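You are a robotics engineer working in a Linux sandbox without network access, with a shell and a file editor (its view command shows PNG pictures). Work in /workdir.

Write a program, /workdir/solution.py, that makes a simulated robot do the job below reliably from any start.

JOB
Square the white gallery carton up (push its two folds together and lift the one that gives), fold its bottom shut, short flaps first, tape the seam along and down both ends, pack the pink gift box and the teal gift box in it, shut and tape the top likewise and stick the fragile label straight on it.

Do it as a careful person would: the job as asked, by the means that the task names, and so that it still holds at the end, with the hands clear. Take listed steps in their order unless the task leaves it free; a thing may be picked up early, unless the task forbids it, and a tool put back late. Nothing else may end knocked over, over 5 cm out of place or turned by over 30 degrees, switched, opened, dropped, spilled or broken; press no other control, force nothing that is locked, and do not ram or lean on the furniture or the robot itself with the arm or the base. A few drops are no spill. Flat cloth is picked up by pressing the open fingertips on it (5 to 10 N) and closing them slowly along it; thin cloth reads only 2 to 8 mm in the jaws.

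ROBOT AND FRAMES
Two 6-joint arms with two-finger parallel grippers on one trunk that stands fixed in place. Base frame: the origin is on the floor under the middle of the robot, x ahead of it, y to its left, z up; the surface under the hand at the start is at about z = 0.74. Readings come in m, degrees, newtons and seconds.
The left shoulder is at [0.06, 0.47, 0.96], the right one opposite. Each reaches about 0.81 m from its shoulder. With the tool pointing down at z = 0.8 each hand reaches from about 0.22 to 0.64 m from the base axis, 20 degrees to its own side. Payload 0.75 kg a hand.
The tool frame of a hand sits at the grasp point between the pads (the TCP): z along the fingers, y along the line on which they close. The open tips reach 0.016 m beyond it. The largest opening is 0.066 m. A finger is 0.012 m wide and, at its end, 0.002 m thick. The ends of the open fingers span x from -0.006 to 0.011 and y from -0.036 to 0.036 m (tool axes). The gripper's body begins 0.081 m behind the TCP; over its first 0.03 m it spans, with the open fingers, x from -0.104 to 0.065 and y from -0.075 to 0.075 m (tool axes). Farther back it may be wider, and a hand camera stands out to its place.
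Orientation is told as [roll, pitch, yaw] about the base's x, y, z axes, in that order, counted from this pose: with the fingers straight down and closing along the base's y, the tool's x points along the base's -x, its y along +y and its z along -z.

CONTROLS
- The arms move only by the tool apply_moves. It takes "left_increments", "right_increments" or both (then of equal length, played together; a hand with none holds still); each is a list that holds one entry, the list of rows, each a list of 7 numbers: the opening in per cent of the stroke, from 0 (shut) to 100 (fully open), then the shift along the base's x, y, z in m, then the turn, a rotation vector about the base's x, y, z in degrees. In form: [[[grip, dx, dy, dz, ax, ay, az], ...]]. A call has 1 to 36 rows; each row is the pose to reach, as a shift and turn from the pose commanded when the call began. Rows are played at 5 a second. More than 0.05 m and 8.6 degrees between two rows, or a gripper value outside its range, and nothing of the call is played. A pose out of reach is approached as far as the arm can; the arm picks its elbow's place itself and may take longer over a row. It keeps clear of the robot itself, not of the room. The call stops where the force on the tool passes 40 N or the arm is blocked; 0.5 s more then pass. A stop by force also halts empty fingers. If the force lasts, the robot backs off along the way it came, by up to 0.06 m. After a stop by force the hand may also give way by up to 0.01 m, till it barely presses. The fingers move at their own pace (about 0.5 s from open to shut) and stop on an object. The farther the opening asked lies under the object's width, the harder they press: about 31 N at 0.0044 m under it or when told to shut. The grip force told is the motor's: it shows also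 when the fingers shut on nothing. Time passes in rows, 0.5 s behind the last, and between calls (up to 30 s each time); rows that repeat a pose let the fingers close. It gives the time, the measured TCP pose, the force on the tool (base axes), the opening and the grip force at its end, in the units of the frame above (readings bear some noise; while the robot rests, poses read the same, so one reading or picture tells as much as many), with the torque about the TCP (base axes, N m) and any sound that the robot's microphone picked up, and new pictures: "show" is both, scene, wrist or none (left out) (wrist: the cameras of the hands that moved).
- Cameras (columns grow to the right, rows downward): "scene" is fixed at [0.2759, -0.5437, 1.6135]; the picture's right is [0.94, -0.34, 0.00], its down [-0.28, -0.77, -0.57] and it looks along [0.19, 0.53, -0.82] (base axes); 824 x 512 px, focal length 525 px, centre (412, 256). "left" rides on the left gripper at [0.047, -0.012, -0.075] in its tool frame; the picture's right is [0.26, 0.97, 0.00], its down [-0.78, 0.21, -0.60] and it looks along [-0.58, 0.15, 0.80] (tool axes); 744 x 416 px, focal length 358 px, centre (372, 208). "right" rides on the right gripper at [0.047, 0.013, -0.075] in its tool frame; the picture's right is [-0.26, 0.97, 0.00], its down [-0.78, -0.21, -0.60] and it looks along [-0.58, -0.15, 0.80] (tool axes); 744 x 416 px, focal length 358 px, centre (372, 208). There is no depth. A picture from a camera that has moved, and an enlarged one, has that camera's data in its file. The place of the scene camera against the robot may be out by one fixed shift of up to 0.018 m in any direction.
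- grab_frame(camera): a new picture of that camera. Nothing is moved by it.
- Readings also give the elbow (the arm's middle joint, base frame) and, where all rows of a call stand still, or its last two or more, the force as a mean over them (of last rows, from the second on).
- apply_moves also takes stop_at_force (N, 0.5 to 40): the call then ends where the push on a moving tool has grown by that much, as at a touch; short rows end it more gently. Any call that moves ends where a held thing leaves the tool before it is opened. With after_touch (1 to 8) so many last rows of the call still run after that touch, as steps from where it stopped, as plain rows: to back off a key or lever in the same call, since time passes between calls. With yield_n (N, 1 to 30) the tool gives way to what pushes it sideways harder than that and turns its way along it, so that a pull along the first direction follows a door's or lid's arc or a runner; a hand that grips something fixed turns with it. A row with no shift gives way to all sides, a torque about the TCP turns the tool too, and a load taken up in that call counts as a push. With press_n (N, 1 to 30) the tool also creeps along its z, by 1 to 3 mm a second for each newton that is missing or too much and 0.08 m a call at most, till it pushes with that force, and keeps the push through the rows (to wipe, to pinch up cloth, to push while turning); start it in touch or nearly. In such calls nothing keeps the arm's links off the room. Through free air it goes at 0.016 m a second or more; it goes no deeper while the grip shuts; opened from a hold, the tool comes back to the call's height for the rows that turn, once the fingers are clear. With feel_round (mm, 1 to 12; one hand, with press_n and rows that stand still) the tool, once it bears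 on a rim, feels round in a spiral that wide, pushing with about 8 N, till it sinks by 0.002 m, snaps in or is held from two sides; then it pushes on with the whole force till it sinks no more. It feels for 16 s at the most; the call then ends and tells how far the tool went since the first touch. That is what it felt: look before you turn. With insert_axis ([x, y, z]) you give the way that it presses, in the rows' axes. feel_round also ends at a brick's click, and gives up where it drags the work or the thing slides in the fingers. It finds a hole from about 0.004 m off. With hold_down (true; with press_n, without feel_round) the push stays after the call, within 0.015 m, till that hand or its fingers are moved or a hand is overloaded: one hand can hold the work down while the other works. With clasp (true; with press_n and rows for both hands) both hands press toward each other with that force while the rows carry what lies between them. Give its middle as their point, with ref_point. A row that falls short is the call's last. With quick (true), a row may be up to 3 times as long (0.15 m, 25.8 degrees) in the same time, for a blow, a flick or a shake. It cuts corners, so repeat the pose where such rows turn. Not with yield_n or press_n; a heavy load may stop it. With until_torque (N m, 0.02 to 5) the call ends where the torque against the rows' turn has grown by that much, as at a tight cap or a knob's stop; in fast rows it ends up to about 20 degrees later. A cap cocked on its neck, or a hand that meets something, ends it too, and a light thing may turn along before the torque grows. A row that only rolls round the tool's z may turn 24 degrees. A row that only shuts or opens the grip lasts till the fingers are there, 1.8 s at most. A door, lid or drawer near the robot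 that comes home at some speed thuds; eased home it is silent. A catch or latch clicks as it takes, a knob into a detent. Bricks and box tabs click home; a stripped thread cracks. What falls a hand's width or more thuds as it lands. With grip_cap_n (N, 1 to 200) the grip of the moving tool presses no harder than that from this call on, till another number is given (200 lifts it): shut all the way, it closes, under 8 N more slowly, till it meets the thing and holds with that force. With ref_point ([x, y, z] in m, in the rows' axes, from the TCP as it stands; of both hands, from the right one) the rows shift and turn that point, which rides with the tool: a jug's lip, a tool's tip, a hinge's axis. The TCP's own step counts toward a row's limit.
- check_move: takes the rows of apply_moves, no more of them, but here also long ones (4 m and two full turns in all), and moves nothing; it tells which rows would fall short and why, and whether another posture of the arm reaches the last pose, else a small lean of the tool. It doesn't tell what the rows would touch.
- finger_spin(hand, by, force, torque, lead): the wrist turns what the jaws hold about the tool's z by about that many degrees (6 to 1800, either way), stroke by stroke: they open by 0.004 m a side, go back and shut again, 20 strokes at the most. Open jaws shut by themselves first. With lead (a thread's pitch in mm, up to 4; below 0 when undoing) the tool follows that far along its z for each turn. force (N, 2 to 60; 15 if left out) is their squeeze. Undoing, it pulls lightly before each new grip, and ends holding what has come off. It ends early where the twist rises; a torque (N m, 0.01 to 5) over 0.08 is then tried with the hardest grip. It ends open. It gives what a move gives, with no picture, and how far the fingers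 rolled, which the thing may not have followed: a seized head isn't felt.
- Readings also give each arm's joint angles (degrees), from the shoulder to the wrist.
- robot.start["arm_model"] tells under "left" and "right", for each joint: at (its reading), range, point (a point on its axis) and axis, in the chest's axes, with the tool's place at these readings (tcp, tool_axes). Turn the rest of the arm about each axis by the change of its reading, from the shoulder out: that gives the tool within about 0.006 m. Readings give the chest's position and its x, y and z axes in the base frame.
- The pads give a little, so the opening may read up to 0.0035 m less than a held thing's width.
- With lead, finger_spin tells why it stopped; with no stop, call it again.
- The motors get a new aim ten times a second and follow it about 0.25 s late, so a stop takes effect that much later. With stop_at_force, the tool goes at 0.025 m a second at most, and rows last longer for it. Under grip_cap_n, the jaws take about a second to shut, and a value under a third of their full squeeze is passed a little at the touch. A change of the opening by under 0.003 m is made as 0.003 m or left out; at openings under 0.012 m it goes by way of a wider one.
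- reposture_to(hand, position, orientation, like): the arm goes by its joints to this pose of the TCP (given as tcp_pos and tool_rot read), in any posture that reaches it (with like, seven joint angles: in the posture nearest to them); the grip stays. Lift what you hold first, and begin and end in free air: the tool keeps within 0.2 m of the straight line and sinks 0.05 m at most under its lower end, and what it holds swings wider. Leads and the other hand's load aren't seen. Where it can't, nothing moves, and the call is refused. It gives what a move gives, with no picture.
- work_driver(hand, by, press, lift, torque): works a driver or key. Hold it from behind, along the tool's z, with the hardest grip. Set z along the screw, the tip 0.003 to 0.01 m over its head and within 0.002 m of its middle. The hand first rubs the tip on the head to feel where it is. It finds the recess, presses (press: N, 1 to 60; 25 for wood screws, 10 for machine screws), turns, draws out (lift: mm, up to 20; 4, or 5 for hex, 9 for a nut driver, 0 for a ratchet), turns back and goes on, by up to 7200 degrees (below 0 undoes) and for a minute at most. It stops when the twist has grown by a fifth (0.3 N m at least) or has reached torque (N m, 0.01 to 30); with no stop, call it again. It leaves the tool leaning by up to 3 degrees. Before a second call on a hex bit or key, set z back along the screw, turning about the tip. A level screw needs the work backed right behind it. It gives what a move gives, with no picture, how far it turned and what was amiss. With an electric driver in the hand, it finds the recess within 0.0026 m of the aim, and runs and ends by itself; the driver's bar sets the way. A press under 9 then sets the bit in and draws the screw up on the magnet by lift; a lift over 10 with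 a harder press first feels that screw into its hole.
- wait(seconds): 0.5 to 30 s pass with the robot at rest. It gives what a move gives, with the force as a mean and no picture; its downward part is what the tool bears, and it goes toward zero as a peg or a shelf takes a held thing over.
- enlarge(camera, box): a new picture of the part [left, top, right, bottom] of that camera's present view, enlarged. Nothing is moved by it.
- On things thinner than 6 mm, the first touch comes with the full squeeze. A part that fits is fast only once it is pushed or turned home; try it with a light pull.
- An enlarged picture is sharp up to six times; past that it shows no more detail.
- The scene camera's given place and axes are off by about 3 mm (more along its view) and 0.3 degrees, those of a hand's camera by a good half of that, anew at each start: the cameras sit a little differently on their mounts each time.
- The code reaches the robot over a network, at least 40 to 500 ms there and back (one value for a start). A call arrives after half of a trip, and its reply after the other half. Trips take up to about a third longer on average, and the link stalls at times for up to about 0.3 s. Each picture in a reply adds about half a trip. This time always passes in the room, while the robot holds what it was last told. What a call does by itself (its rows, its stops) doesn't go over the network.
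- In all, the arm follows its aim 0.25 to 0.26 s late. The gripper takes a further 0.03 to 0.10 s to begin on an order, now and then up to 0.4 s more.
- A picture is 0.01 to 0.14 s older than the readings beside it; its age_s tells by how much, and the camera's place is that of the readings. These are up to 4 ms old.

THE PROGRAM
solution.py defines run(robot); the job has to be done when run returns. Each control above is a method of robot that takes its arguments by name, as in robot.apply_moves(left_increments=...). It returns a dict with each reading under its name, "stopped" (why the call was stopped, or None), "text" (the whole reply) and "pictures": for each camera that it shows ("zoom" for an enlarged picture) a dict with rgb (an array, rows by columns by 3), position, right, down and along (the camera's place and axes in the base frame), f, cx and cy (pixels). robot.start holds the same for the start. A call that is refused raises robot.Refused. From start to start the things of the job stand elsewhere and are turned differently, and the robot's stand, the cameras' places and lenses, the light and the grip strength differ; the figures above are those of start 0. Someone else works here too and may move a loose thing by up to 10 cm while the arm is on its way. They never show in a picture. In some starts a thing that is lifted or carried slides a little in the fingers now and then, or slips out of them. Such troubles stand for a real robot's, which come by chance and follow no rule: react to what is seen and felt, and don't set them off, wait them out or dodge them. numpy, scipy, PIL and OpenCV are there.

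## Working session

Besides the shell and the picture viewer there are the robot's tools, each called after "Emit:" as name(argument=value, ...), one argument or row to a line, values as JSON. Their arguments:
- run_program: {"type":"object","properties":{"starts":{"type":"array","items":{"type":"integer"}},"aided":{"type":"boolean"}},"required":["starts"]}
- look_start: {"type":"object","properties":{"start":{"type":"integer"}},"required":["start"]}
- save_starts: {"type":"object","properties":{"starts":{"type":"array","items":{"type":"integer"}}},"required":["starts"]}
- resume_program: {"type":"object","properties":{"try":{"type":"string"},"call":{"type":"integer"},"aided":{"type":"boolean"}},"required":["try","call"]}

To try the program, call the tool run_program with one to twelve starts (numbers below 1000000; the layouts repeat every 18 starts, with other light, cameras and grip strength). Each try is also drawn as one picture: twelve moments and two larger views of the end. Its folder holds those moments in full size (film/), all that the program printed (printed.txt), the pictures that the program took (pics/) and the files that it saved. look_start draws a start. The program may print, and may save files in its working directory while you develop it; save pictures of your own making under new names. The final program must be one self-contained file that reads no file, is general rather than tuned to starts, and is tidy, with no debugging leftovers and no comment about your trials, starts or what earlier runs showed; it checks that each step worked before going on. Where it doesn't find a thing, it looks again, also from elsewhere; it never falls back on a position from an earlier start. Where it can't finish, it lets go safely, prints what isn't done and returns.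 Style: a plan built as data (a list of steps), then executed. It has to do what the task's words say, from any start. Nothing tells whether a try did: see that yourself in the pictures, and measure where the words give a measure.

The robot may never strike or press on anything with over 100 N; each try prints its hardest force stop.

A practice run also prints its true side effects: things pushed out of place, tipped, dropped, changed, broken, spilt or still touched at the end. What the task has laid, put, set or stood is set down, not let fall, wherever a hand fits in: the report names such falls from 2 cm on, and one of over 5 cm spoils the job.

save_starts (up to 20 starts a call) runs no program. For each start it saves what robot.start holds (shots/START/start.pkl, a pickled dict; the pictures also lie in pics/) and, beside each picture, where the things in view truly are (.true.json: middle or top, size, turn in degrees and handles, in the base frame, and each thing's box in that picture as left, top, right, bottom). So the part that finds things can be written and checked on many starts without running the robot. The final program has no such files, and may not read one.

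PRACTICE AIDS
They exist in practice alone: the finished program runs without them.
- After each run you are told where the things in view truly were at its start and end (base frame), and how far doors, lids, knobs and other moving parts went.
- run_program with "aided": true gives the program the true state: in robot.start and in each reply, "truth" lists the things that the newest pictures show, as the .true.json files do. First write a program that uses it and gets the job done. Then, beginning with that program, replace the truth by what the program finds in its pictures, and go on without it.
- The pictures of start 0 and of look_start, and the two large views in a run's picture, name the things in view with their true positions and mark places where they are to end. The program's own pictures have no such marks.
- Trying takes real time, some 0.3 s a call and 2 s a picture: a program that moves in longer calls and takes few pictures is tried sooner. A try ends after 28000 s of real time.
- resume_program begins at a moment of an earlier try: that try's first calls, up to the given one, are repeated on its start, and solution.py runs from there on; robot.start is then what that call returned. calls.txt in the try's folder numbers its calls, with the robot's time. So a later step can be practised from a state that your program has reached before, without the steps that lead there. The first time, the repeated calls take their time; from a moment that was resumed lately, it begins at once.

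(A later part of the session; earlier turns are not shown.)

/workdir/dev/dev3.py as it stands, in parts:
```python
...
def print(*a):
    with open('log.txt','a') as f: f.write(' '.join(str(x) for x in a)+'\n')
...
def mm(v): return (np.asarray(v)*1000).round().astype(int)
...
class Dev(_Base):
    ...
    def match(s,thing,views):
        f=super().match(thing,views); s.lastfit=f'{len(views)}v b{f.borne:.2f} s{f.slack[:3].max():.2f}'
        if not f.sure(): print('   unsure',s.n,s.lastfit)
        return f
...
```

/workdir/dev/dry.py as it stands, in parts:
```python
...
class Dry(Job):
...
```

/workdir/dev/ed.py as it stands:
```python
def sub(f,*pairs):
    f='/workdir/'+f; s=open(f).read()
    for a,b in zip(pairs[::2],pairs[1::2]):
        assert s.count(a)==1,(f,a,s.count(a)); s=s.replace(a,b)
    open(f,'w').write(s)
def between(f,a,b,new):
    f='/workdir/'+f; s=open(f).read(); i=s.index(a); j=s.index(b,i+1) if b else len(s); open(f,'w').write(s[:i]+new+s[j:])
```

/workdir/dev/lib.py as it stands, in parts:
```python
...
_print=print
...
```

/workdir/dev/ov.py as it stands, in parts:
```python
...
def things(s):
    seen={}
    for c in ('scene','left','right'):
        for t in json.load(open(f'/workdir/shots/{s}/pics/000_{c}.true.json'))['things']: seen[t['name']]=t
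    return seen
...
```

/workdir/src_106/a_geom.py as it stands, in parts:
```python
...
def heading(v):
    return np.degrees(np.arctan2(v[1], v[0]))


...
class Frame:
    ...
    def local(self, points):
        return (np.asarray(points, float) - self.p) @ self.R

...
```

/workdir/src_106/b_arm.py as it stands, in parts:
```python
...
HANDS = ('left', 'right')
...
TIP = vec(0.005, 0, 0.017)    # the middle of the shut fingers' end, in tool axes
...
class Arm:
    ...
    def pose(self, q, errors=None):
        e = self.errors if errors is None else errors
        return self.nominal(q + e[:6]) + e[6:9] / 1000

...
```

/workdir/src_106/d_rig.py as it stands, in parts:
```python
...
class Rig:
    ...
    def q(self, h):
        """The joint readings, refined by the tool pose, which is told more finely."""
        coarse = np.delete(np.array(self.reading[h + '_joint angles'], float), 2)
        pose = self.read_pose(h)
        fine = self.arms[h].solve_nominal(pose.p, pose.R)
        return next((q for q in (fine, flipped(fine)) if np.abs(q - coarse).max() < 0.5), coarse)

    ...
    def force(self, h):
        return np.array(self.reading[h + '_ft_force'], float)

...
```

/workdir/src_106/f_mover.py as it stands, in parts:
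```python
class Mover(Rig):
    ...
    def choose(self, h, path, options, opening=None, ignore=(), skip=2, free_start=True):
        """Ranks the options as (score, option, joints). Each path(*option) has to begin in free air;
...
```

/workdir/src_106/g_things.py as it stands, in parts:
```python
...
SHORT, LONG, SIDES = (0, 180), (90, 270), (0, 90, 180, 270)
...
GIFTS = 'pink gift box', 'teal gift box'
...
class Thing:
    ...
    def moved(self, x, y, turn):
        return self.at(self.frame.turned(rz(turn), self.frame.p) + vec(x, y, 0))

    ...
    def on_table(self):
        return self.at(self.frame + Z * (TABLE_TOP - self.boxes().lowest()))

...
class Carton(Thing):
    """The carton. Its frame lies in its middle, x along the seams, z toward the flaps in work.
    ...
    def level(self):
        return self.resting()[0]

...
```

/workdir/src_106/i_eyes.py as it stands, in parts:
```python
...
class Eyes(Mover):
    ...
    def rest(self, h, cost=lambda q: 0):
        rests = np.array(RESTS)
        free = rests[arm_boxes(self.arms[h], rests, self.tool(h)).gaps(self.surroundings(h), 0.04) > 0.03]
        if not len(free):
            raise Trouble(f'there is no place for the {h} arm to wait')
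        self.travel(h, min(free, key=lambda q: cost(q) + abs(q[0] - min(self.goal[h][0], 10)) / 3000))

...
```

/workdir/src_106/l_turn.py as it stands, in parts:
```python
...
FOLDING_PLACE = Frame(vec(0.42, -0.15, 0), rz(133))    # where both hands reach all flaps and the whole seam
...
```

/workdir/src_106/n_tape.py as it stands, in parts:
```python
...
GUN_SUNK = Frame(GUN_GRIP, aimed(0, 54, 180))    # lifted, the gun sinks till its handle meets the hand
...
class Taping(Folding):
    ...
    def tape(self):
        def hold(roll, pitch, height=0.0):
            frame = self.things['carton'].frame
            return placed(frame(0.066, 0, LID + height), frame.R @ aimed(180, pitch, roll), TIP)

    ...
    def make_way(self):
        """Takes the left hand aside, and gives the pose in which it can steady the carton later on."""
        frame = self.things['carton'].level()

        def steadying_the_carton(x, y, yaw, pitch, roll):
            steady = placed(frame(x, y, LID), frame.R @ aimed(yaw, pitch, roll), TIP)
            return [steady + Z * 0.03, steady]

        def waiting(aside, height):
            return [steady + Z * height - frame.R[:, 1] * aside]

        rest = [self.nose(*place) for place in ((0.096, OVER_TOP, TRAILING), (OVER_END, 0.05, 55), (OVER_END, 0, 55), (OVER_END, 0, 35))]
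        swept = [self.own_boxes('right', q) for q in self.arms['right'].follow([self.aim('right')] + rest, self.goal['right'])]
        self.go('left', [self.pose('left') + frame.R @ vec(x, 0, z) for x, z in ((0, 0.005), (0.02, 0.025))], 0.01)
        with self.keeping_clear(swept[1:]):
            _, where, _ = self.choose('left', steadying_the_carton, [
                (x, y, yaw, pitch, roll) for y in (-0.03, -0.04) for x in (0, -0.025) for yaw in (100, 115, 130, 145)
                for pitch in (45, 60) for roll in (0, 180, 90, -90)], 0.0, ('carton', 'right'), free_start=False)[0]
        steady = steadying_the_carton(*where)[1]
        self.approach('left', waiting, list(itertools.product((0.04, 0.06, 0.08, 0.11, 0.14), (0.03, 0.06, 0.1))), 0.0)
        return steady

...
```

View /workdir/pics/m.png

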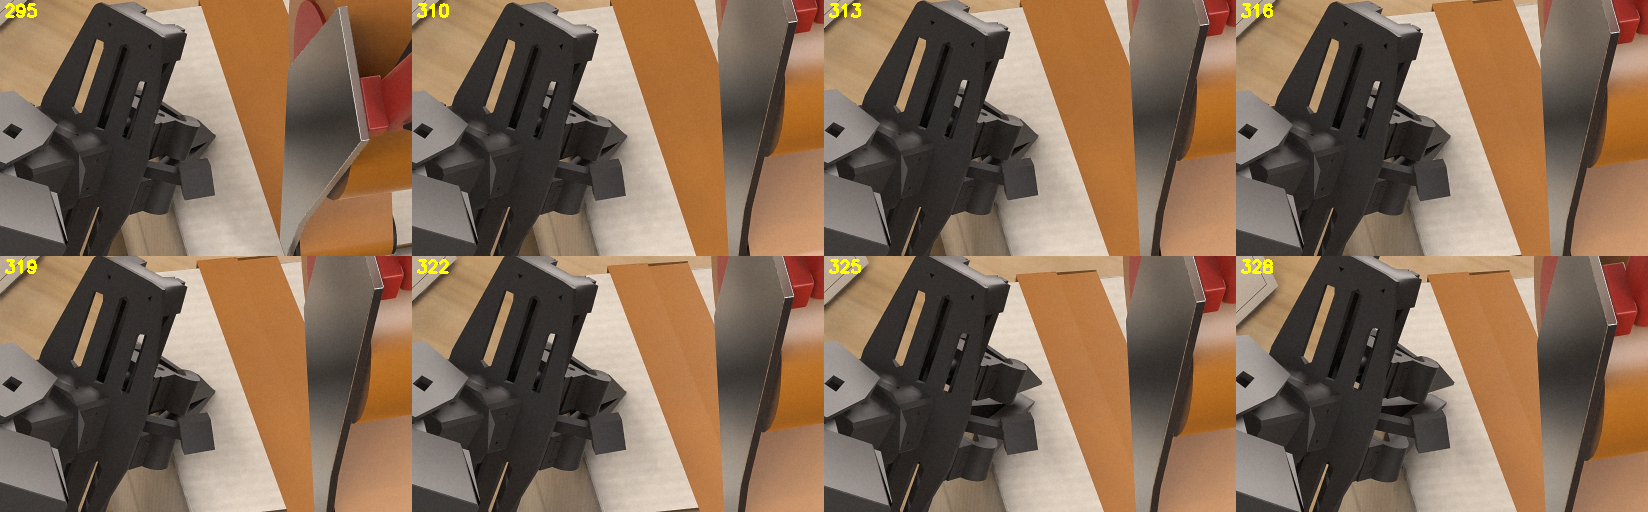

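```bash
cd /workdir; cat > /tmp/a.py <<'E'
exec(open('/workdir/dev/lib.py').read())
import re
for d in sorted(glob.glob('/workdir/runs/106_*')):
    for l in open(d+'/log.txt'):
        m=re.match(r'== near wall @(\d+)',l)
        if m:
            g=Dev.__new__(Dev); g.__dict__.update(pickle.load(open(d+f'/st/{m.group(1)}.pkl','rb')))
            F=g.things['carton'].level(); P=g.pose('left'); R=F.R.T@P.R
            print(d[-11:],m.group(1),g.end,'tip',mm(F.local(P(TIP))),'z',R[:,2].round(2),'y',R[:,1].round(2),'F',g.force('left'),'q',g.q('left').round(),'carton',mm(F.p),round(heading(F.R[:,0])))
E
python3 /tmp/a.py; cat src/e_space.py | head -120
```

```text
106_start10 283 bottom tip [  0 -39  57] z [-0.56  0.66 -0.49] y [ 0.77  0.64 -0.01] F [-1.7  1.6 20.3] q [43. 55. 46. 64. 51. 97.] carton [ 425 -147  862] 134
106_start10 592 top tip [  1 -39  56] z [-0.56  0.67 -0.5 ] y [ 0.77  0.64 -0.  ] F [-0.4  1.2 21.9] q [43. 61. 49. 70. 46. 89.] carton [ 431 -149  794] 135
106_start14 292 bottom tip [  1 -40  57] z [-0.56  0.66 -0.5 ] y [ 0.77  0.64 -0.  ] F [ 0.5  0.5 22.7] q [44. 56. 44. 60. 51. 99.] carton [ 432 -148  862] 134
106_start14 635 top tip [ -1 -39  55] z [-0.56  0.66 -0.5 ] y [ 0.77  0.64 -0.02] F [ 5.2 -3.6 21.2] q [45. 63. 45. 65. 47. 90.] carton [ 425 -155  794] 133
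106_start14 737 top tip [  0 -28  55] z [-0.56  0.67 -0.49] y [ 0.77  0.64 -0.  ] F [-12.4  10.8  22.5] q [46. 65. 40. 63. 46. 95.] carton [ 431 -161  794] 134
106_start16 294 bottom tip [  0 -41  52] z [-0.56  0.66 -0.5 ] y [ 0.32 -0.38 -0.87] F [-6.2  3.9 15.9] q [45. 53. 51. 61. 50.  8.] carton [ 412 -150  862] 135
/106_start2 284 bottom tip [  0 -38  57] z [-0.56  0.66 -0.5 ] y [ 0.77  0.64 -0.01] F [-2.7  1.6 21.9] q [ 43.  59.  39.  59.  56. 106.] carton [ 431 -143  862] 132
/106_start2 648 top tip [  1 -39  56] z [-0.56  0.66 -0.5 ] y [ 0.77  0.64 -0.01] F [ 0.7  0.3 20.7] q [43. 62. 46. 66. 49. 96.] carton [ 427 -149  793] 134
/106_start4 297 bottom tip [  1 -41  52] z [-0.56  0.66 -0.51] y [ 0.32 -0.39 -0.86] F [ 3.2 -0.9 22.4] q [44. 53. 50. 62. 48. 10.] carton [ 421 -145  862] 135
/106_start6 276 bottom tip [  0 -39  58] z [-0.56  0.66 -0.5 ] y [ 0.76  0.65 -0.01] F [ 3.3 -1.7 22.7] q [ 43.  55.  46.  63.  52. 100.] carton [ 428 -149  862] 135
/106_start6 374 bottom tip [  1 -38  58] z [-0.56  0.66 -0.5 ] y [ 0.77  0.64 -0.  ] F [-3.7  2.1 22.9] q [ 43.  56.  45.  63.  52. 100.] carton [ 427 -150  861] 135
/106_start6 668 top tip [  0 -40  57] z [-0.56  0.66 -0.5 ] y [ 0.76  0.65 -0.01] F [-2.4  2.3 23.6] q [43. 62. 45. 68. 48. 93.] carton [ 429 -154  793] 135
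/106_start6 765 top tip [  1 -41  56] z [-0.56  0.66 -0.5 ] y [ 0.76  0.64 -0.01] F [-0.1  1.2 24.1] q [43. 62. 46. 68. 48. 92.] carton [ 430 -153  794] 135
/106_start7 281 bottom tip [  0 -38  58] z [-0.56  0.66 -0.49] y [ 0.77  0.64 -0.  ] F [-6.7  5.3 22.3] q [43. 55. 46. 63. 50. 96.] carton [ 428 -144  862] 133
/106_start7 605 top tip [ -1 -40  54] z [-0.56  0.66 -0.5 ] y [-0.76 -0.64  0.01] F [-2.2  3.2 20.5] q [ 45.  62.  44.  66.  47. -90.] carton [ 421 -151  794] 132
/106_start8 270 bottom tip [ -1 -41  59] z [-0.57  0.66 -0.49] y [ 0.76  0.65 -0.01] F [-3.1  2.6 22.3] q [45. 57. 44. 57. 53. 99.] carton [ 423 -145  862] 132
/106_start8 368 bottom tip [  0 -40  58] z [-0.57  0.66 -0.49] y [ 0.76  0.65 -0.01] F [-2.4  2.  24.1] q [45. 57. 43. 57. 54. 99.] carton [ 423 -146  863] 132
/106_start8 471 bottom tip [  1 -39  58] z [-0.56  0.66 -0.49] y [ 0.77  0.64 -0.01] F [-2.7  1.6 23.1] q [46. 57. 43. 56. 54. 99.] carton [ 423 -147  863] 132
/106_start8 572 bottom tip [  1 -38  58] z [-0.56  0.66 -0.5 ] y [ 0.77  0.64 -0.  ] F [-15.8  16.   21.3] q [ 46.  57.  43.  56.  54. 100.] carton [ 423 -147  863] 132
/106_start9 321 bottom tip [  0 -39  58] z [-0.56  0.66 -0.49] y [ 0.76  0.65 -0.  ] F [ 8.  -6.3 22.8] q [ 43.  56.  44.  63.  52. 102.] carton [ 423 -147  861] 133
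/106_start9 667 top tip [  1 -29  57] z [-0.56  0.66 -0.5 ] y [ 0.77  0.64 -0.01] F [-4.7  2.6 23. ] q [45. 63. 45. 67. 47. 95.] carton [ 427 -153  793] 134
/106_start9 765 top tip [ -1 -30  57] z [-0.57  0.66 -0.5 ] y [ 0.76  0.65 -0.01] F [ 1.5 -1.9 22.9] q [45. 63. 45. 68. 46. 95.] carton [ 427 -153  793] 134
/106_start9 872 top tip [  1 -36  56] z [-0.56  0.67 -0.5 ] y [ 0.77  0.64 -0.01] F [-8.9  7.  21.8] q [  44.   63.   45. -112.  -49.  -86.] carton [ 428 -152  794] 134
/106_start9 980 top tip [  0 -28  57] z [-0.56  0.66 -0.5 ] y [ 0.77  0.64 -0.01] F [-3.3  1.2 22.6] q [  45.   63.   45. -112.  -47.  -84.] carton [ 429 -154  793] 135
# -------------------------------------------------------------- free space


class Boxes:
    """Oriented boxes: middles, axes and half sizes, with any leading dimensions."""

    def __init__(self, middle, axes, half):
        self.middle, self.axes, self.half = middle, axes, np.broadcast_to(half, middle.shape)

    @staticmethod
    def spanning(*spans):
        """Boxes along the axes, each given as (x0, x1, y0, y1, z0, z1)."""
        s = np.array(spans, float).reshape(-1, 3, 2)
        return Boxes(s.mean(2), np.tile(np.eye(3), (len(s), 1, 1)), np.abs(s[..., 1] - s[..., 0]) / 2)

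    @staticmethod
    def join(parts):
        return Boxes(np.concatenate([b.middle for b in parts], -2), np.concatenate([b.axes for b in parts], -3),
                     np.concatenate([b.half for b in parts], -2))

    def carried(self, p, R):
        """The boxes, moved by one pose or by many."""
        return Boxes(p[..., None, :] + self.middle @ np.swapaxes(R, -1, -2), R[..., None, :, :] @ self.axes, self.half)

    def at(self, frame):
        return self.carried(frame.p, frame.R)

    def grown(self, margin):
        return Boxes(self.middle, self.axes, self.half + margin)

    def lowest(self):
        return (self.middle[:, 2] - (np.abs(self.axes[:, 2]) * self.half).sum(1)).min()

    def edges(self, spacing):
        """Points along all but the shortest edges, and the edges' directions."""
        points, ways = [], []
        for middle, axes, half in zip(self.middle, self.axes, self.half):
            for axis in np.nonzero(half > 0.004)[0]:
                n = int(np.ceil(2 * half[axis] / spacing - 0.01))
                signs = np.stack(np.meshgrid((2 * np.arange(n) + 1) / n - 1, (-1, 1), (-1, 1)), -1).reshape(-1, 3)
                points.append(middle + (np.roll(signs, axis, 1) * half) @ axes.T)
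                ways.append(np.tile(axes[:, axis], (4 * n, 1)))
        return np.concatenate(points), np.concatenate(ways)

    def entries(self, eye, points):
        """For each box, line from the eye to a point, and axis: how far along the line
        it comes between the box's faces; infinite where it misses the box."""
        start = np.einsum('kj,kji->ki', eye - self.middle, self.axes)[:, None]
        way = (points - eye) @ self.axes + 1e-12
        a, b = (-self.half[:, None] - start) / way, (self.half[:, None] - start) / way
        near, far = np.minimum(a, b), np.maximum(a, b).min(-1, keepdims=True)
        return np.where((near.max(-1, keepdims=True) < far) & (far > 0), near, np.inf)

    def hide(self, eye, points, beyond=1.0):
        """Whether the line from the eye to each point, lengthened beyond times, meets a box."""
        return (self.entries(eye, points).max(-1) < beyond).any(0)

    def gaps(self, other, most=0.05):
        """For each of many poses of these boxes, their least separation from the others, capped."""
        shape = self.middle.shape[:1] + other.middle.shape[-2:]
        middle, half = np.broadcast_to(other.middle, shape), np.broadcast_to(other.half, shape)
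        axes = np.broadcast_to(other.axes, shape + (3,))
        offset = np.einsum('nakj,nkji->naki', self.middle[:, :, None] - middle[:, None], axes)
        rough = np.linalg.norm(np.maximum(np.abs(offset) - half[:, None], 0), axis=-1)
        n, a, k = np.nonzero(rough - np.linalg.norm(self.half, axis=-1)[..., None] < most)
        t, ha, hb = offset[n, a, k], self.half[n, a], half[n, k]
        edges = np.swapaxes(self.axes[n, a], -1, -2) @ axes[n, k]
        crossed = np.cross(edges[:, :, None], np.eye(3)).reshape(-1, 9, 3)
        length = np.linalg.norm(crossed, axis=-1, keepdims=True)
        normals = np.concatenate([edges, np.broadcast_to(np.eye(3), edges.shape),
                                  np.where(length > 1e-3, crossed / np.maximum(length, 1e-3), X)], 1)
        apart = (np.abs(normals @ t[..., None]) - np.abs(normals) @ hb[..., None]
                 - np.abs(normals @ np.swapaxes(edges, -1, -2)) @ ha[..., None]).max((1, 2))
        gaps = np.full(shape[0], float(most))
        np.minimum.at(gaps, n, apart)
        return gaps


HAND_BODY = Boxes.spanning((-0.030, 0.032, -0.076, 0.076, -0.104, -0.079),    # rail
                           (-0.114, 0.014, -0.025, 0.025, -0.143, -0.101),    # motor and depth camera
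                           (0.030, 0.068, -0.033, 0.033, -0.098, -0.076),     # small camera
                           (-0.035, 0.035, -0.035, 0.035, -0.235, -0.140))    # wrist
FINGER_SLICES = ((-0.004, 0.014, 0.008, 0.000, 0.017), (-0.009, 0.019, 0.015, -0.020, 0.000),
                 (-0.015, 0.026, 0.025, -0.045, -0.020), (-0.027, 0.032, 0.028, -0.079, -0.045))
TABLE_TOP = 0.74
TABLE = Boxes.spanning((0.17, 1.3, -1, 1, 0.6, TABLE_TOP))
TRUNK = Boxes.spanning((-0.3, 0.17, -0.62, 0.62, 0.5, 0.833))


def finger_boxes(opening, skip=0):
    """The fingers in tool axes, without their first skip slices."""
    return Boxes.spanning(*[(x0, x1, side * opening / 2, side * (opening / 2 + thick), z0, z1)
                            for x0, x1, thick, z0, z1 in FINGER_SLICES[skip:] for side in (1, -1)])


def hand_boxes(opening, skip=0):
    return Boxes.join([HAND_BODY, finger_boxes(opening, skip)])


def link_boxes(a, b, radius):
    along = unit(b - a)
    across = unit(np.cross(Z + 0.01 * X, along))
    half = np.linalg.norm(b - a, axis=-1, keepdims=True) / 2 * X + radius * vec(0.7, 1, 1)
    axes = np.stack([along, across, np.cross(along, across)], -1)
    return Boxes(((a + b) / 2)[..., None, :], axes[..., None, :, :], half[..., None, :])


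def arm_boxes(arm, q, tool):
    """The arm at these joint readings, with the boxes that ride on its tool."""
    elbow, wrist, p, R = arm.chain(q + arm.errors[:6])
    shift = arm.errors[6:9] / 1000
    return Boxes.join([tool.carried(p + shift, R), link_boxes(elbow + shift, wrist + shift, 0.038),
                       link_boxes(arm.shoulder + 0 * elbow, elbow, 0.04)])


def find_route(start, goal, gaps, margin=0.015):
    """Corners of a way in joint space along which gaps(q) stays over the margin,
    or over as much of it as the two ends have themselves."""
    ends = gaps(np.array([start, goal]))
    if ends[1] < -0.002:
```

```bash
cd /workdir; dev/log 106_start5 300 170 | sed -n '/== 6/,$p' | head -30; cat dev/dry.py; sed -n 120,200p src/e_space.py
```

```text
== 6 tape the bottom @227 t540.4
   229 r taking_the_gun [7, 19]
  see 232 gun 2v b0.76 s0.06 T[ 462 -505  769] yaw-2.0 tilt0 d[-6  3  0] dyaw-0.2
   242 l holding_the_flaps [0, 45]
  see 245 carton 2v b0.90 s0.08 T[ 430 -150  861] psi128 up1.00 sk-3 [93,44,96,45] [0,2,0,0] | d[-6  4  1] r[0 0 0] sk1 [-1,4,-2,-2] [1,-1,0,1]
  see 251 carton 2v b0.95 s0.07 T[ 430 -150  861] psi128 up1.00 sk-3 [93,90,96,90] [0,1,0,1] | d[-6  5  0] r[0 0 0] sk1 [-1,0,-2,-1] [1,-1,0,1]
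   252 r starting_the_strip [-58]
  gun 254 [-53 -11  -2] [-1.6  2.   1.1] [-10  13   3] 
  gun 256 [-56  -8  -2] [-1.3  1.7  1.3] [-12  17   5] 
  TEXT 261 ['heard: rip']
  gun 269 [-47 -12  -3] [ 0.2  2.6 -0.1] [-6  9  0] 
  TEXT 275 ['heard: snap, rip']
  TEXT 276 ['heard: rip']
  TEXT 277 ['heard: rip']
  TEXT 278 ['heard: rip']
  TEXT 280 ['heard: rip']
tape the bottom: the left hand has no posture for waiting
   at 280 ['tape_seam:2129', 'make_way:2155', 'approach:2539', 'approach:793', 'choose:773']
  TEXT 281 ['heard: snap']
   284 r laying_the_gun [7, 19]
== 6 tape the bottom @288 t681.7
  see 290 carton 1v b1.00 s0.08 T[ 430 -150  861] psi128 up1.00 sk-3 [93,90,96,90] [0,1,0,1] | d[-6  5  0] r[0 0 0] sk1 [-1,0,-2,-1] [1,-1,0,1]
tape scene ######............
tape right ######.....#......
tape left ######.....#......
   300 r taking_the_gun [7, 19]
  see 304 gun 2v b0.78 s0.06 T[ 457 -502  769] yaw-2.0 tilt0 d[-7  3  0] dyaw0.3
   315 l holding_the_flaps [0, 45]
  see 318 carton 2v b0.96 s0.07 T[ 430 -150  861] psi128 up1.00 sk-3 [93,90,96,90] [0,1,0,1] | d[-6  6  0] r[0 0 0] sk1 [-1,0,-2,-1] [1,-1,0,1]
  see 324 carton 2v b0.94 s0.07 T[ 430 -150  861] psi128 up1.00 sk-3 [93,90,96,90] [0,1,0,1] | d[-6  5  0] r[0 0 0] sk1 [-1,0,-2,-1] [1,-1,0,1]
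"dry run with ideal perception: dry.py [starts] [v]"
exec(open('/workdir/dev/lib.py').read())
import traceback
V='v' in sys.argv
def print(*a):
    if V: _print(*a)
LAY=pickle.load(open('/workdir/dev/layouts.pkl','rb'))
class R:
    class Refused(Exception): pass
class Dry(Job):
    def __init__(s,k):
        r=R(); r.start=pickle.load(open(f'/workdir/shots/{k}/start.pkl','rb')); s.started=False
        super().__init__(r); s.started=True; s.overview=s.view('scene',r.start['pictures']['scene']); s.T=T=LAY[k]; s.calls=0; s.rows=0; s.low=[]; s.taped=set(); s.pics=0
        for h in HANDS: s.command[h]=s.read_pose(h)
        c=T['carton']; C=flat_carton().moved(0,0,c['yaw']+90); s.things={'carton':C.at(C.frame+vec(*(c['centre'][:2]-C.base().p[:2]),0))}
        s.things['board']=Thing(Frame(vec(c['centre'][0]+0.27,0,TABLE_TOP)),BOARD_SHAPE)
        for n in GIFTS: s.things[n]=Thing(Frame([*T[n]['centre'][:2],.74],rz(T[n]['yaw'])),GIFT_SHAPE,n[:4],GIFT_LID)
        t=T['red tape gun']; s.things['gun']=Gun(Frame(t['centre'],rz(t['yaw'])))
        t=T['fragile label']; s.things['feeder']=Thing(Frame(t['centre'],rz(t['yaw']+90)),FEEDER_SHAPE,'grey')
        s.calibrated=True
    def q(s,h): return s.goal[h] if s.started else super().q(h)
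    def pose(s,h):
        f=s.aim(h)
        if sys._getframe(1).f_code.co_name=='lift_fold' and h=='right': return f+Z*(TABLE_TOP-f(fingertip(-1))[2])
        if sys._getframe(1).f_code.co_name=='tape': return f+Z*(s.things['carton'].frame.p[2]+LID-f(TIP)[2])
        return f
    def tip_height(s,h): s.k=getattr(s,'k',0)+1; return (0,0.006,0.003)[min(s.k-1,2)]
    def least_fold(s,sides,*hands): s.glance('carton',*hands); return min(s.things['carton'].flaps[x,1] for x in sides)
    def call(s,name,**k): s.calls+=1; return {'stopped':None,'text':''}
    def play(s,tracks,hold=0,**o):
        s.rows+=len(s.orders(tracks))
        f=sys._getframe(1)
        while f.f_code.co_name in('move','go','sweep','press','travel','approach','close_in','lift_off','roll','hover','along'): f=f.f_back
        for h,(q,op) in tracks.items():
            q=np.array(q); b=arm_boxes(s.arms[h],q,s.tool(h,max(op),1))
            parts={'trunk':TRUNK,**{n:t.boxes() for n,t in s.things.items() if n not in('carton','label')}}
            if len(tracks)==1: parts['other']=s.own_boxes(other(h))
            else: parts['other']=arm_boxes(s.arms[other(h)],np.array(tracks[other(h)][0]),s.tool(other(h),min(tracks[other(h)][1])))
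            for n,p in parts.items():
                d=b.gaps(p,0.02).min()
                if d<0.003 and not (f.f_code.co_name=='tip_over' and n=='other') and not (n in GIFTS+('gun','feeder') and f.f_code.co_name in('take','take_gift','take_gun','release','put_down','put_in','relay','stick_label')): s.low.append(f'{f.f_code.co_name}:{f.f_lineno} {h[0]}-{n} {d*1000:.0f}')
        super().play(tracks,hold,**o)
    def width(s,h): return s.opening[h]
    def take(s,h,name,widths,force=0): s.opening[h]=np.mean(widths); w=s.width; s.width=lambda h:np.mean(widths); super().take(h,name,widths); del s.width
    def glance(s,name,*hands):
        s.clear_view(s.things[name].edges()[0],[h for h in HANDS if h not in hands]); s.pics+=1+len(hands); return True
    def see_gun(s,*a): return True
    def roller(s,twist=0): r=super().roller(twist); r[2]=max(r[2],OVER_TOP-0.004) if abs(r[0])<0.103 else r[2]; return r
    def is_taped(s):
        if s.end not in s.taped: return False
        c=s.things['carton']
        for h,sg in (('right',-1),('left',1)): s.travel(h,s.lookouts(h,c.frame(sg*0.08,0,0.04),[0.24],c.frame.R@unit(Z+X*sg),20)[0],STROKE); s.rest(h)
        return True
    def tape(s): super().tape(); s.taped.add(s.end)
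    def is_packed(s,n):
        if s.in_carton(n): s.travel('right',s.lookouts('right',s.things['carton'].frame(0,0,-0.01),[0.3],Z,15)[0],STROKE); s.rest('right'); s.contents[n]=s.things['carton'].frame.local(s.things.pop(n).frame.p)[0]; return True
    def approach(s,h,path,*a,**k):
        o=super().approach(h,path,*a,**k); print('    ',h,path.__name__,[x for x in o if not isinstance(x,Frame)],round(s.best,2)); s.scores.append((float(round(s.best,2)),path.__name__)); return o
    def choose(s,*a,**k):
        if a[1].__name__==os.environ.get('WHY'):
            globals()['print']=_print
            for o in a[2][eval(os.environ.get('SL','slice(4)'))]: _print([x for x in o if not isinstance(x,Frame)]); why(s,a[0],a[1](*o),a[3],a[4] if len(a)>4 else ())
            globals()['print']=lambda *a:0
        r=super().choose(*a,**k); s.best=r[0][0]; return r
def one(k):
    g=Dry(k); g.scores=[]; t0=time.time()
    try:
        for st in PLAN[2:]:
            print(st.what,g.calls)
            for a in range(7):
                if getattr(g,st.check.__name__)(*st.arguments): break
                getattr(g,st.act.__name__)(*st.arguments)
                for h in HANDS: g.withdraw(h)
            else: raise Trouble('not achieved')
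        res='ok'
    except Trouble as e:
        res=f'{st.what}: {e} '+str([f'{f.name}:{f.lineno}' for f in traceback.extract_tb(e.__traceback__)][1:-1])
        if 'w' in sys.argv:
            tb=e.__traceback__
            while tb.tb_next: tb=tb.tb_next
            L=tb.tb_frame.f_locals
            if 'options' in L:
                _print(len(L['options']),'options'); globals()['print']=_print
                for o in L['options'][:int(os.environ.get('N',4))]: _print(o); why(g,L['h'],L['path'](*o),L['opening'],L['ignore'])
    _print(k,res,[x for x in sorted(set(g.scores)) if x[0]<0.4],sorted(set(g.low)),flush=True)
if __name__=='__main__':
    ks=[int(x) for x in sys.argv[1:] if x.isdigit()] or range(18)
    import multiprocessing as mp
    if len(ks)==1: one(ks[0])
    else:
        with mp.Pool(2) as p: p.map(one,ks,1)
    if ends[1] < -0.002:
        raise Trouble('there is no room for the hand')
    weight = vec(1, 1, 0.7, 0.4, 0.5, 0.3)

    def free(a, b):
        q = a + (b - a) * np.linspace(0, 1, 2 + int(np.abs((b - a) * weight).max() / 1.0))[:, None]
        need = np.minimum(*(gap - 0.001 + 0.0008 * np.abs((q - end) * weight).max(1)
                            for gap, end in zip(ends, (start, goal))))
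        return (gaps(q) >= np.minimum(need, margin)).all()

    if free(start, goal):
        return [goal]
    random = np.random.default_rng(0)
    trees = [[start], [-1]], [[goal], [-1]]
    low = np.maximum(np.minimum(start, goal) - vec(35, 45, 35, 50, 45, 60), JOINT_LOW)
    high = np.minimum(np.maximum(start, goal) + vec(35, 15, 35, 50, 45, 60), JOINT_HIGH)
    for i in range(4000):
        (nodes, parents), (others, _) = trees[i % 2], trees[1 - i % 2]
        sample = random.uniform(low, high)
        near = int(np.argmin(np.linalg.norm((np.array(nodes) - sample) * weight, axis=1)))
        reach = random.choice([4, 10, 25]) / np.linalg.norm((sample - nodes[near]) * weight)
        new = nodes[near] + (sample - nodes[near]) * min(1, reach)
        if not free(nodes[near], new):
            continue
        nodes.append(new)
        parents.append(near)
        meet = int(np.argmin(np.linalg.norm((np.array(others) - new) * weight, axis=1)))
        if free(new, others[meet]):
            break
    else:
        raise Trouble('no free way was found for the arm')
    halves = []
    for (nodes, parents), k in zip(trees, (len(nodes) - 1, meet)[::1 - 2 * (i % 2)]):
        halves.append([])
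        while k >= 0:
            halves[-1].append(nodes[k])
            k = parents[k]
    way = halves[0][::-1] + halves[1]
    for _ in range(60):
        if len(way) < 3:
            break
        a, b = np.sort(random.uniform(0, len(way) - 1, 2))
        qa, qb = (way[int(s)] + (way[int(s) + 1] - way[int(s)]) * (s % 1) for s in (a, b))
        if int(a) < int(b) and free(qa, qb):
            way = way[:int(a) + 1] + [qa, qb] + way[int(b) + 1:]
    corners, k = [], 0
    while k < len(way) - 1:
        k = next(j for j in range(len(way) - 1, k, -1) if j == k + 1 or free(way[k], way[j]))
        corners.append(way[k])
    return corners
```

```bash
cd /workdir; cat src/l_turn.py src/m_fold.py; grep -h "holding_the_flaps" -A1 runs/106_*/log.txt | grep -o "T\[.*psi[0-9]*" | sort | uniq -c
```

```text
# --------------------------------------------------------- turning the carton

FOLDING_PLACE = Frame(vec(0.42, -0.15, 0), rz(133))    # where both hands reach all flaps and the whole seam
FILLING_PLACE = Frame(vec(0.44, -0.27, 0), rz(115))    # where the right hand reaches into it
LID = 0.053    # the outside of the shut flaps, above the carton's middle


class Turning(Squaring):
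    """Stands the carton on either end at a place of work."""

    def __init__(self, robot):
        super().__init__(robot)
        self.end = 'bottom'    # the end toward which the carton's z points

    def stands(self, end, place):
        if end != self.end:
            self.end, self.things['carton'] = end, self.things['carton'].from_other_end()
        carton = self.things['carton'] = self.see('carton').facing(place.R[:, 0])
        return carton.frame.near(place + Z * carton.frame.p[2], 0.012, 6)

    def stand(self, end, place):
        if self.things['carton'].frame.R[2, 2] < -0.7:
            self.tip_over()
        else:
            self.carry(place)

    def low_way(self, goal, clearance):
        """Frames that take the carton to the goal, just clear of the table."""
        carton = self.things['carton']
        return [carton.at(carton.frame.toward(goal, t)).on_table().frame + Z * clearance for t in np.linspace(0, 1, 9)]

    def carry(self, place):
        """Takes the carton by a flap and the wall under it, and stands it at the place."""
        clearance = 0.002 if self.things['carton'].frame.R[2, 2] > 0.7 else 0.025

        def carrying_the_carton(side, roll, lean, turn, slant=0):
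            carton = self.things['carton']
            grip = carton.wall(side) @ Frame(Z * 0.056, rx(lean) @ tool_axes(-Z, X * roll))
            held = carton.frame.inverse() @ grip
            way = [frame @ held for frame in self.low_way(place @ Frame(Z * 0, rz(turn)), clearance)]
            down = way[-1] - Z * (clearance - 0.001)
            return [backed(grip, 0.1), grip] + way + [down, backed(down, 0.1)]

        def options():
            carton = self.things['carton']
            sides = [side for side in LONG + SHORT if carton.wall(side).R[2, 0] > -0.5 and carton.flaps[side, 1] < 12]
            turns = [turn for turn in (0, 180) if self.room('carton', self.low_way(
                place @ Frame(Z * 0, rz(turn)), clearance)[2:]) > 0.005]
            return [(side, roll, lean, turn) for side in sides for lean in (0, 15, -15) for roll in (1, -1) for turn in turns]

        path = carrying_the_carton(*self.close_in('carton', Way('right', carrying_the_carton, options, 0.03))[0])
        self.go('right', path[1], 0.015)
        self.take('right', 'carton', (0.0005, 0.008))
        self.go('right', path[2:-2], 0.015, turn=4)
        self.go('right', path[-2], 0.006)
        self.release('right', 0.03)
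        self.go('right', path[-1])

    def tip_over(self):
        """Lays the carton that stands on its open flaps on a long wall, those flaps toward the robot.
        The right hand pushes a short flap aside to take the near long flap by its end."""
        opening, inward = 0.028, 0.034

        def lower():
            return self.things['carton'].from_other_end().facing(FOLDING_PLACE.R[:, 0])

        def steady(yaw, pitch, roll, height=0.0):
            frame = lower().frame
            return placed(frame(0, 0, LID + height), frame.R @ aimed(yaw, pitch, roll), TIP)

        def steadying_the_carton(*option):
            return [steady(*option, 0.04), steady(*option)]

        def at_flap(depth):
            carton = lower()
            y = carton.frame.local(carton.flap(90, -1)(0, 0, 0.04))[1]
            return placed(carton.frame(-0.1035 + depth, y, -0.096), carton.frame.R @ aimed(0, 55), LEAD)

        def way(x, y):
            turn = lower().frame.inverse() @ self.things['carton'].frame
            return self.low_way(Frame(vec(x, y, 0), rz(90) @ rx(90)) @ turn, 0.012)

        def tipping_the_carton(x, y):
            held = self.things['carton'].frame.inverse() @ at_flap(inward)
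            frames = [frame @ held for frame in way(x, y)]
            down = frames[-1] - Z * 0.012
            return [at_flap(-0.025), at_flap(0), at_flap(inward)] + frames + [down, down - Y * 0.06]

        def options():
            return [(x, y) for y in (-0.1, -0.13, -0.16) for x in (0.46, 0.48) if self.room('carton', way(x, y)) > 0.008]

        place, where = self.close_in('carton', Way('right', tipping_the_carton, options, opening), Way(
            'left', steadying_the_carton,
            [(yaw, pitch, roll) for pitch in (60, 45) for yaw in (180, 160) for roll in (0, 180)], 0.05))
        path = tipping_the_carton(*place)
        self.go('left', steady(*where, 0.004), 0.01)
        self.press('left', steady(*where), -Z * 15)
        self.go('right', path[2], 0.004, hold=1)
        self.settle('right')
        self.take('right', 'carton', (0.0005, 0.008))
        self.lift_off('left', 0.06)
        self.things['carton'] = self.carried('right')
        self.rest('left')
        self.go('right', path[3], 0.008)
        self.go('right', path[4:-2], 0.015, turn=4)
        self.go('right', path[-2], 0.008)
        self.release('right', opening)
        self.go('right', path[-1], 0.01)
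        carton = self.things['carton']
        self.things['carton'] = carton.bent({(max(SHORT, key=lambda side: -carton.wall(side).p[1]), 1): 18})


# ------------------------------------------------------------ folding flaps

SHORT_SHUT = 85    # from here on, the long flaps pass over the short ones


class Folding(Turning):
    """Folds the upper flaps. Each has to go well past its place, since the card springs back."""

    def __init__(self, robot):
        super().__init__(robot)
        self.overbend = {}    # (end, side): the angle to which that short flap was last pushed

    def expect_flaps(self, angles):
        self.things['carton'] = self.things['carton'].bent({(side, 1): angle for side, angle in angles.items()})

    def least_fold(self, sides, *hands):
        """Measures these upper flaps, whatever their angles, and gives the smaller one."""
        if not self.glance('carton', *hands):
            self.see('carton')
            self.glance('carton', *hands)
        carton = self.things['carton']
        for side in sides:
            angles = range(-6, 112 if side in SHORT else 91, 3)
            carton = max((carton.bent({(side, 1): angle}) for angle in angles), key=lambda c: evidence(c, self.views))
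        self.things['carton'] = Fit(carton.varied, carton.spread, self.views, (0.005, 0.003)).thing
        return min(self.things['carton'].flaps[side, 1] for side in sides)

    def short_flaps_shut(self):
        frame = self.see('carton').frame
        if (self.end, 0) not in self.overbend:
            return False
        self.point_camera('left', frame(0, 0, CREASE[0]), 0.26, frame.R @ unit(Z + X), 20)
        return self.least_fold(SHORT, 'left') >= SHORT_SHUT

    def fold_short_flaps(self):
        carton = self.things['carton']
        if self.end == 'bottom' and max(carton.flaps[side, 1] for side in SHORT) < 15:
            self.break_crease()
        else:
            self.squeeze_short_flaps()

    def break_crease(self):
        """Bends one short flap by a pinch; that keeps the open tube from shearing flat."""
        def pinch(side, roll, lean, angle):
            return self.things['carton'].flap(side, 1, angle) @ Frame(Z * 0.06, rx(lean) @ tool_axes(-Z, X * roll))

        def bending_a_flap(*option):
            start = self.things['carton'].flaps[option[0], 1]
            return [pinch(*option, start) + Z * 0.05] + [pinch(*option, a) for a in np.linspace(start, 50, 6)]

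        where, = self.close_in('carton', Way('right', bending_a_flap, [
            (side, roll, lean) for lean in (0, 15, -15) for side in (180, 0) for roll in (1, -1)], 0.03))
        path = bending_a_flap(*where)
        self.go('right', path[1], 0.015)
        self.go('right', 0.0, hold=3, options={'grip_cap_n': 20})
        self.go('right', path[2:], 0.008, turn=4, hold=2)
        self.go('right', [pinch(*where, 40), pinch(*where, 28)], 0.008, turn=4)
        self.go('right', 0.03, hold=2)
        self.go('right', backed(self.aim('right'), 0.06))
        self.expect_flaps({where[0]: 26})

    def squeeze_short_flaps(self):
        """Each hand pushes its flap in with one finger, then squeezes the crease between flap and wall."""
        sides, leans = {'right': 180, 'left': 0}, {'right': 0, 'left': 16}

        def at(h, angle, roll, out=0.0):
            def course(*values):
                return np.interp(angle, [0, 30, 60, 90, 110, 135, 160, 175], values)
            carton = self.things['carton']
            wall = carton.wall(sides[h])
            pitch = course(32, 25, 15, 8, 4, 0, 0, 0) + leans[h] * course(0.5, 0.6, 0.8, 1, 1, 1, 1, 1)
            R, opening = wall.R @ aimed(180, pitch, roll), course(50, 55, 63, 66, 65, 48, 20, 10) / 1000
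            point = carton.flap(sides[h], 1, angle)(CARD / 2 + out + 0.002 * max(0, cosd(angle)), 0,
                                                    course(56, 56, 54, 50, 47, 42, 38, 36) / 1000)
            return placed(point - R[:, 0] * 0.01, R, fingertip(-np.sign(R[:, 1] @ wall.R[:, 0]), opening)), opening

        def pushing(h, angle):
            frame, opening = at(h, angle, rolls[h])
            return self.pressing(h, frame, -Z * 4 * sind(angle) * ramp(angle - start(h), 0, 20)), opening

        def start(h):
            return self.things['carton'].flaps[sides[h], 1]

        def folding_a_short_flap(h, roll):
            return ([at(h, start(h), roll, 0.02)[0] + Z * (0.04 + 0.04 * sind(start(h)))]
                    + [at(h, angle, roll)[0] for angle in np.linspace(start(h), 175, 10)])

        if max(map(start, sides)) > 45:
            del sides[max(sides, key=start)]
        rolls = dict(self.close_in('carton', *[Way(h, folding_a_short_flap, [(h, 90), (h, -90)], 0.055, (other(h),))
                                               for h in sides]))
        ends = {}
        for h, side in sides.items():
            last = self.overbend.get((self.end, side))
            ends[h] = 163 if last is None else min(175, last + 2 * max(0, 89 - start(h)))
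            self.overbend[self.end, side] = ends[h]
        self.move(0.01, **{h: at(h, start(h), rolls[h], 0.008) for h in sides})
        self.settle(*sides)
        self.move(0.006, hold=1, options={'grip_cap_n': FULL_GRIP},
                  **{h: [pushing(h, a) for a in np.linspace(start(h), ends[h], 30)] for h in sides})
        self.call('wait', seconds=9)
        self.move(0.01, hold=1, **{h: [at(h, a, rolls[h]) for a in np.linspace(ends[h], 75, 10)] for h in sides})
        self.move(**{h: self.aim(h) + Z * 0.08 for h in sides})
        self.expect_flaps({side: 88 for side in sides.values()})

    def long_flaps_folded(self):
        return self.least_fold(LONG) > 36

    def fold_long_flaps(self):
        """Both hands lay the long flaps flat; they spring half open till the tape holds them."""
        sides = {'right': 90, 'left': 270}

        def at(h, angle, roll, yaw, out=0.0):
            carton = self.things['carton']
            point = carton.flap(sides[h], 1, angle)(CARD / 2 + 0.002 + out, 0, 0.056 - 0.008 * angle / 90)
            return placed(point, carton.wall(sides[h]).R @ aimed(180 + yaw, 55 - angle / 9, roll), TIP)

        def start(h):
            return self.things['carton'].flaps[sides[h], 1]

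        def folding_a_long_flap(h, option):
            return [at(h, start(h), *option, 0.025) + Z * 0.02] + [at(h, a, *option) for a in np.linspace(start(h), 90, 7)]

        options = [(roll, yaw) for yaw in (0, 20, -20, 40, -40, 55, -55) for roll in (0, 90, -90, 180)]
        ways = dict(self.close_in('carton', *[Way(h, folding_a_long_flap, [(h, o) for o in options], 0.0, (other(h),))
                                              for h in sides]))
        self.move(0.01, **{h: at(h, start(h), *ways[h], 0.006) for h in sides})
        self.settle(*sides)
        self.move(0.006, hold=1, **{h: [at(h, a, *ways[h]) for a in np.linspace(start(h), 92, 19)] for h in sides})
        self.call('wait', seconds=6)
        self.move(0.008, **{h: [at(h, a, *ways[h]) for a in range(90, 39, -10)] + [at(h, 40, *ways[h], 0.03)] for h in sides})
        self.expect_flaps({side: 46 for side in LONG})
      1 T[ 407 -147  861] psi135
      1 T[ 421 -146  861] psi135
      1 T[ 422 -146  861] psi132
      1 T[ 423 -145  861] psi133
      1 T[ 424 -146  861] psi132
      1 T[ 424 -147  861] psi132
      1 T[ 424 -150  861] psi134
      1 T[ 425 -149  861] psi133
      1 T[ 426 -155  792] psi132
      1 T[ 427 -149  861] psi135
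      1 T[ 428 -148  861] psi135
      2 T[ 429 -153  792] psi135
      3 T[ 430 -150  861] psi128
      1 T[ 430 -154  792] psi133
      1 T[ 430 -155  792] psi134
      1 T[ 430 -155  792] psi135
      1 T[ 430 -156  792] psi134
      1 T[ 431 -148  792] psi134
      1 T[ 431 -151  861] psi128
      1 T[ 431 -156  792] psi135
      1 T[ 432 -151  792] psi135
      1 T[ 433 -147  861] psi133
      1 T[ 434 -143  861] psi132
      1 T[ 436 -160  792] psi134
      1 T[ 437 -147  861] psi134
      1 T[304  12 792] psi134
      2 T[310   5 792] psi133
```

```bash
cd /workdir; python3 - <<'E'
exec(open('/workdir/dev/ed.py').read())
sub('src/n_tape.py',"for pitch in (45, 60) for roll in (0, 180, 90, -90)], 0.0","for pitch in (45, 60) for roll in (0, 180)], 0.0")
E
cat > dev/drytape.py <<'E'
"tapes with the carton all over its tolerance"
import sys; sys.argv+=['x']
src=open('/workdir/dev/dry.py').read(); exec(src[:src.index("if __name__")])
def case(a):
    k,end,dx,dy,dp,gx=a
    g=Dry(k); g.scores=[]; g.end=end
    flaps={(s,1):(93 if s in SHORT else 48) for s in SIDES}; flaps.update({(s,-1):0 if end=='bottom' else 90 for s in SIDES})
    g.things['carton']=Carton(FOLDING_PLACE,0.0,flaps,90).moved(dx,dy,dp).on_table()
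    if end=='top': [g.things.pop(n) for n in GIFTS]
    for h in HANDS: g.rest(h)
    def see_gun():
        _,gun,grip=g.held['right']; g.hold('right','gun',gun,GUN_SUNK+X*gx); return True
    g.see_gun=see_gun
    try: g.tape(); res='ok'
    except Trouble as e: res=f'{e} '+str([f'{f.name}' for f in traceback.extract_tb(e.__traceback__)][2:-1])
    _print(a,res,[x for x in sorted(set(g.scores)) if x[0]<0.3],sorted(set(g.low)),flush=True)
if __name__=='__main__':
    import multiprocessing as mp
    cases=[(5,end,dx,dy,dp,-0.008) for end in('bottom','top') for dp in (-6,6) for dx,dy in ((0.012,0),(-0.012,0),(0,0.012),(0,-0.012))]+[(5,e,0,0,0,gx) for e in('bottom','top') for gx in (0,-0.014)]
    with mp.Pool(2) as p: p.map(case,cases,1)
E
time python3 dev/drytape.py; grep -h "folding_a_long_flap" runs/106_*/log.txt | awk '{$1="";print}' | sort | uniq -c
```

```text
(5, 'bottom', 0.012, 0, -6, -0.008) the left hand has no posture for steadying the carton ['tape', 'tape_seam', 'make_way', 'choose'] [] []
(5, 'bottom', 0, 0.012, -6, -0.008) the left hand has no posture for waiting ['tape', 'tape_seam', 'make_way', 'approach', 'approach', 'choose'] [] []
(5, 'bottom', -0.012, 0, -6, -0.008) ok [(0.01, 'waiting')] []
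(5, 'bottom', 0.012, 0, 6, -0.008) the right hand has no posture for starting the strip ['tape', 'tape_far_wall', 'steepest', 'choose'] [] []
(5, 'bottom', 0, -0.012, -6, -0.008) the left hand has no posture for steadying the carton ['tape', 'tape_seam', 'make_way', 'choose'] [] []
(5, 'bottom', -0.012, 0, 6, -0.008) ok [] []
(5, 'bottom', 0, 0.012, 6, -0.008) ok [(0.14, 'starting_the_strip')] []
(5, 'top', 0.012, 0, -6, -0.008) the left hand has no posture for steadying the carton ['tape', 'tape_seam', 'make_way', 'choose'] [] []
(5, 'bottom', 0, -0.012, 6, -0.008) ok [(0.07, 'starting_the_strip')] []
(5, 'top', -0.012, 0, -6, -0.008) ok [] []
(5, 'top', 0, -0.012, -6, -0.008) the left hand has no posture for steadying the carton ['tape', 'tape_seam', 'make_way', 'choose'] [] []
(5, 'top', 0, 0.012, -6, -0.008) ok [(0.25, 'waiting')] []
(5, 'top', 0.012, 0, 6, -0.008) ok [] ['roll_to:155 r-trunk -3', 'tape_near_wall:245 r-trunk 1']
(5, 'top', -0.012, 0, 6, -0.008) ok [] ['roll_to:155 r-trunk -3', 'tape_near_wall:245 r-trunk 1']
(5, 'top', 0, 0.012, 6, -0.008) ok [] ['roll_to:155 r-trunk -3', 'tape_near_wall:245 r-trunk 1']
(5, 'top', 0, -0.012, 6, -0.008) ok [] ['roll_to:155 r-trunk -3', 'tape_near_wall:245 r-trunk 1']
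(5, 'bottom', 0, 0, 0, 0) ok [] []
(5, 'bottom', 0, 0, 0, -0.014) ok [] []
(5, 'top', 0, 0, 0, 0) ok [] ['roll_to:155 r-trunk -6', 'tape_near_wall:245 r-trunk -2']
(5, 'top', 0, 0, 0, -0.014) ok [] ['roll_to:155 r-trunk -13', 'roll_to:155 r-trunk -3', 'tape_near_wall:245 r-trunk -9']
      9  l folding_a_long_flap ['left', (180, 55)]
      7  l folding_a_long_flap ['left', (90, 55)]
      1  r folding_a_long_flap ['right', (-90, 20)]
      3  r folding_a_long_flap ['right', (0, 20)]
     12  r folding_a_long_flap ['right', (90, 20)]
real	0m11.768s
user	0m21.549s
sys	0m0.687s
```

```bash
cd /workdir; cat > /tmp/a.py <<'E'
import sys; sys.argv+=['x']
src=open('/workdir/dev/drytape.py').read(); exec(src[:src.index("if __name__")])
os.environ['WHY']='steadying_the_carton'; os.environ['SL']='slice(32,48,2)'
case((5,'bottom',0.012,0,-6,-0.008))
os.environ['WHY']='waiting'; os.environ['SL']='slice(0,15,2)'
Dry.choose.__defaults__
_c=Dry.choose
case((5,'bottom',0,0.012,-6,-0.008))
E
python3 /tmp/a.py; cat src/b_arm.py | head -60
```

```text
# -------------------------------------------------------------------- arms

HANDS = ('left', 'right')
STROKE = 0.066
JOINT_LOW = vec(-173, -102, 4, -173, -103, -173)
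JOINT_HIGH = vec(173, 68, 176, 173, 124, 173)
JOINT_FRICTION = vec(0.22, 1.0, 0.5, 0.28, 0.3, 0.28)    # degrees of lag either way
JOINT_PLAY = vec(0.08, 0.08, 0.1, 0.3, 0.2, 0.4)         # misses too small to mend
JOINT_STIFFNESS = vec(2.35, 3.5, 4.5, 1.05, 1.5, 0.3)    # N m a degree
UPPER_ARM, FOREARM, HAND_LENGTH = vec(0.06, 0, 0.3), 0.3, 0.2
FLANGE = np.array([[0, 0, 1], [0, 1, 0], [-1, 0, 0.0]])
TIP = vec(0.005, 0, 0.017)    # the middle of the shut fingers' end, in tool axes


def other(hand):
    return HANDS[hand == 'left']


def fingertip(side, opening=STROKE):
    """The end of the finger on the tool's +y (side 1) or -y (side -1) side."""
    return TIP + Y * side * opening / 2


def joint_sag(q):
    return vec(0, 0.5 + 1.35 * sind(q[1] + 11.3), 0.35, 0, 0, 0)


class Arm:
    """Kinematics of one arm, as read (nominal) and as it truly stands."""

    def __init__(self, name):
        self.name = name
        self.side = 1 if name == 'left' else -1
        self.shoulder = vec(0.06, 0.47 * self.side, 0.96)
        self.errors = np.zeros(15)    # joint offsets, shoulder shift (mm), camera shift (mm) and turn

    def chain(self, q):
        """Elbow, wrist, TCP and tool axes for one row of joint angles or many."""
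        q, s = np.asarray(q, float), -self.side
        R = rz(s * q[..., 0]) @ ry(q[..., 1])
        elbow = self.shoulder + R @ UPPER_ARM
        R = R @ ry(q[..., 2] - 90)
        wrist = elbow + FOREARM * R[..., 0]
        R = R @ rx(s * q[..., 3]) @ ry(q[..., 4]) @ rx(s * q[..., 5]) @ FLANGE
        return elbow, wrist, wrist + HAND_LENGTH * R[..., 2], R

    def nominal(self, q):
        return Frame(*self.chain(q)[2:])

    def pose(self, q, errors=None):
        e = self.errors if errors is None else errors
        return self.nominal(q + e[:6]) + e[6:9] / 1000

    def give(self, q, point):
        """How far each joint yields, in degrees, to a newton along each axis at this point of the tool."""
        levers = [self.pose(q + 0.01 * joint)(point) - self.pose(q)(point) for joint in np.eye(6)]
        return np.array(levers) / np.radians(0.01) / JOINT_STIFFNESS[:, None]

    def solve_nominal(self, p, R):
        """Joint angles for one tool pose or many; NaN where it is too far."""Traceback (most recent call last):
  File "/tmp/a.py", line 2, in <module>
    src=open('/workdir/dev/drytape.py').read(); exec(src[:src.index("if __name__")])
                                                ~~~~^^^^^^^^^^^^^^^^^^^^^^^^^^^^^^^^
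  File "<string>", line 3
    src=open('/workdir/dev/dry.py').read(); exec(src[:src.index("
                                                                ^
SyntaxError: unterminated string literal (detected at line 3)
```

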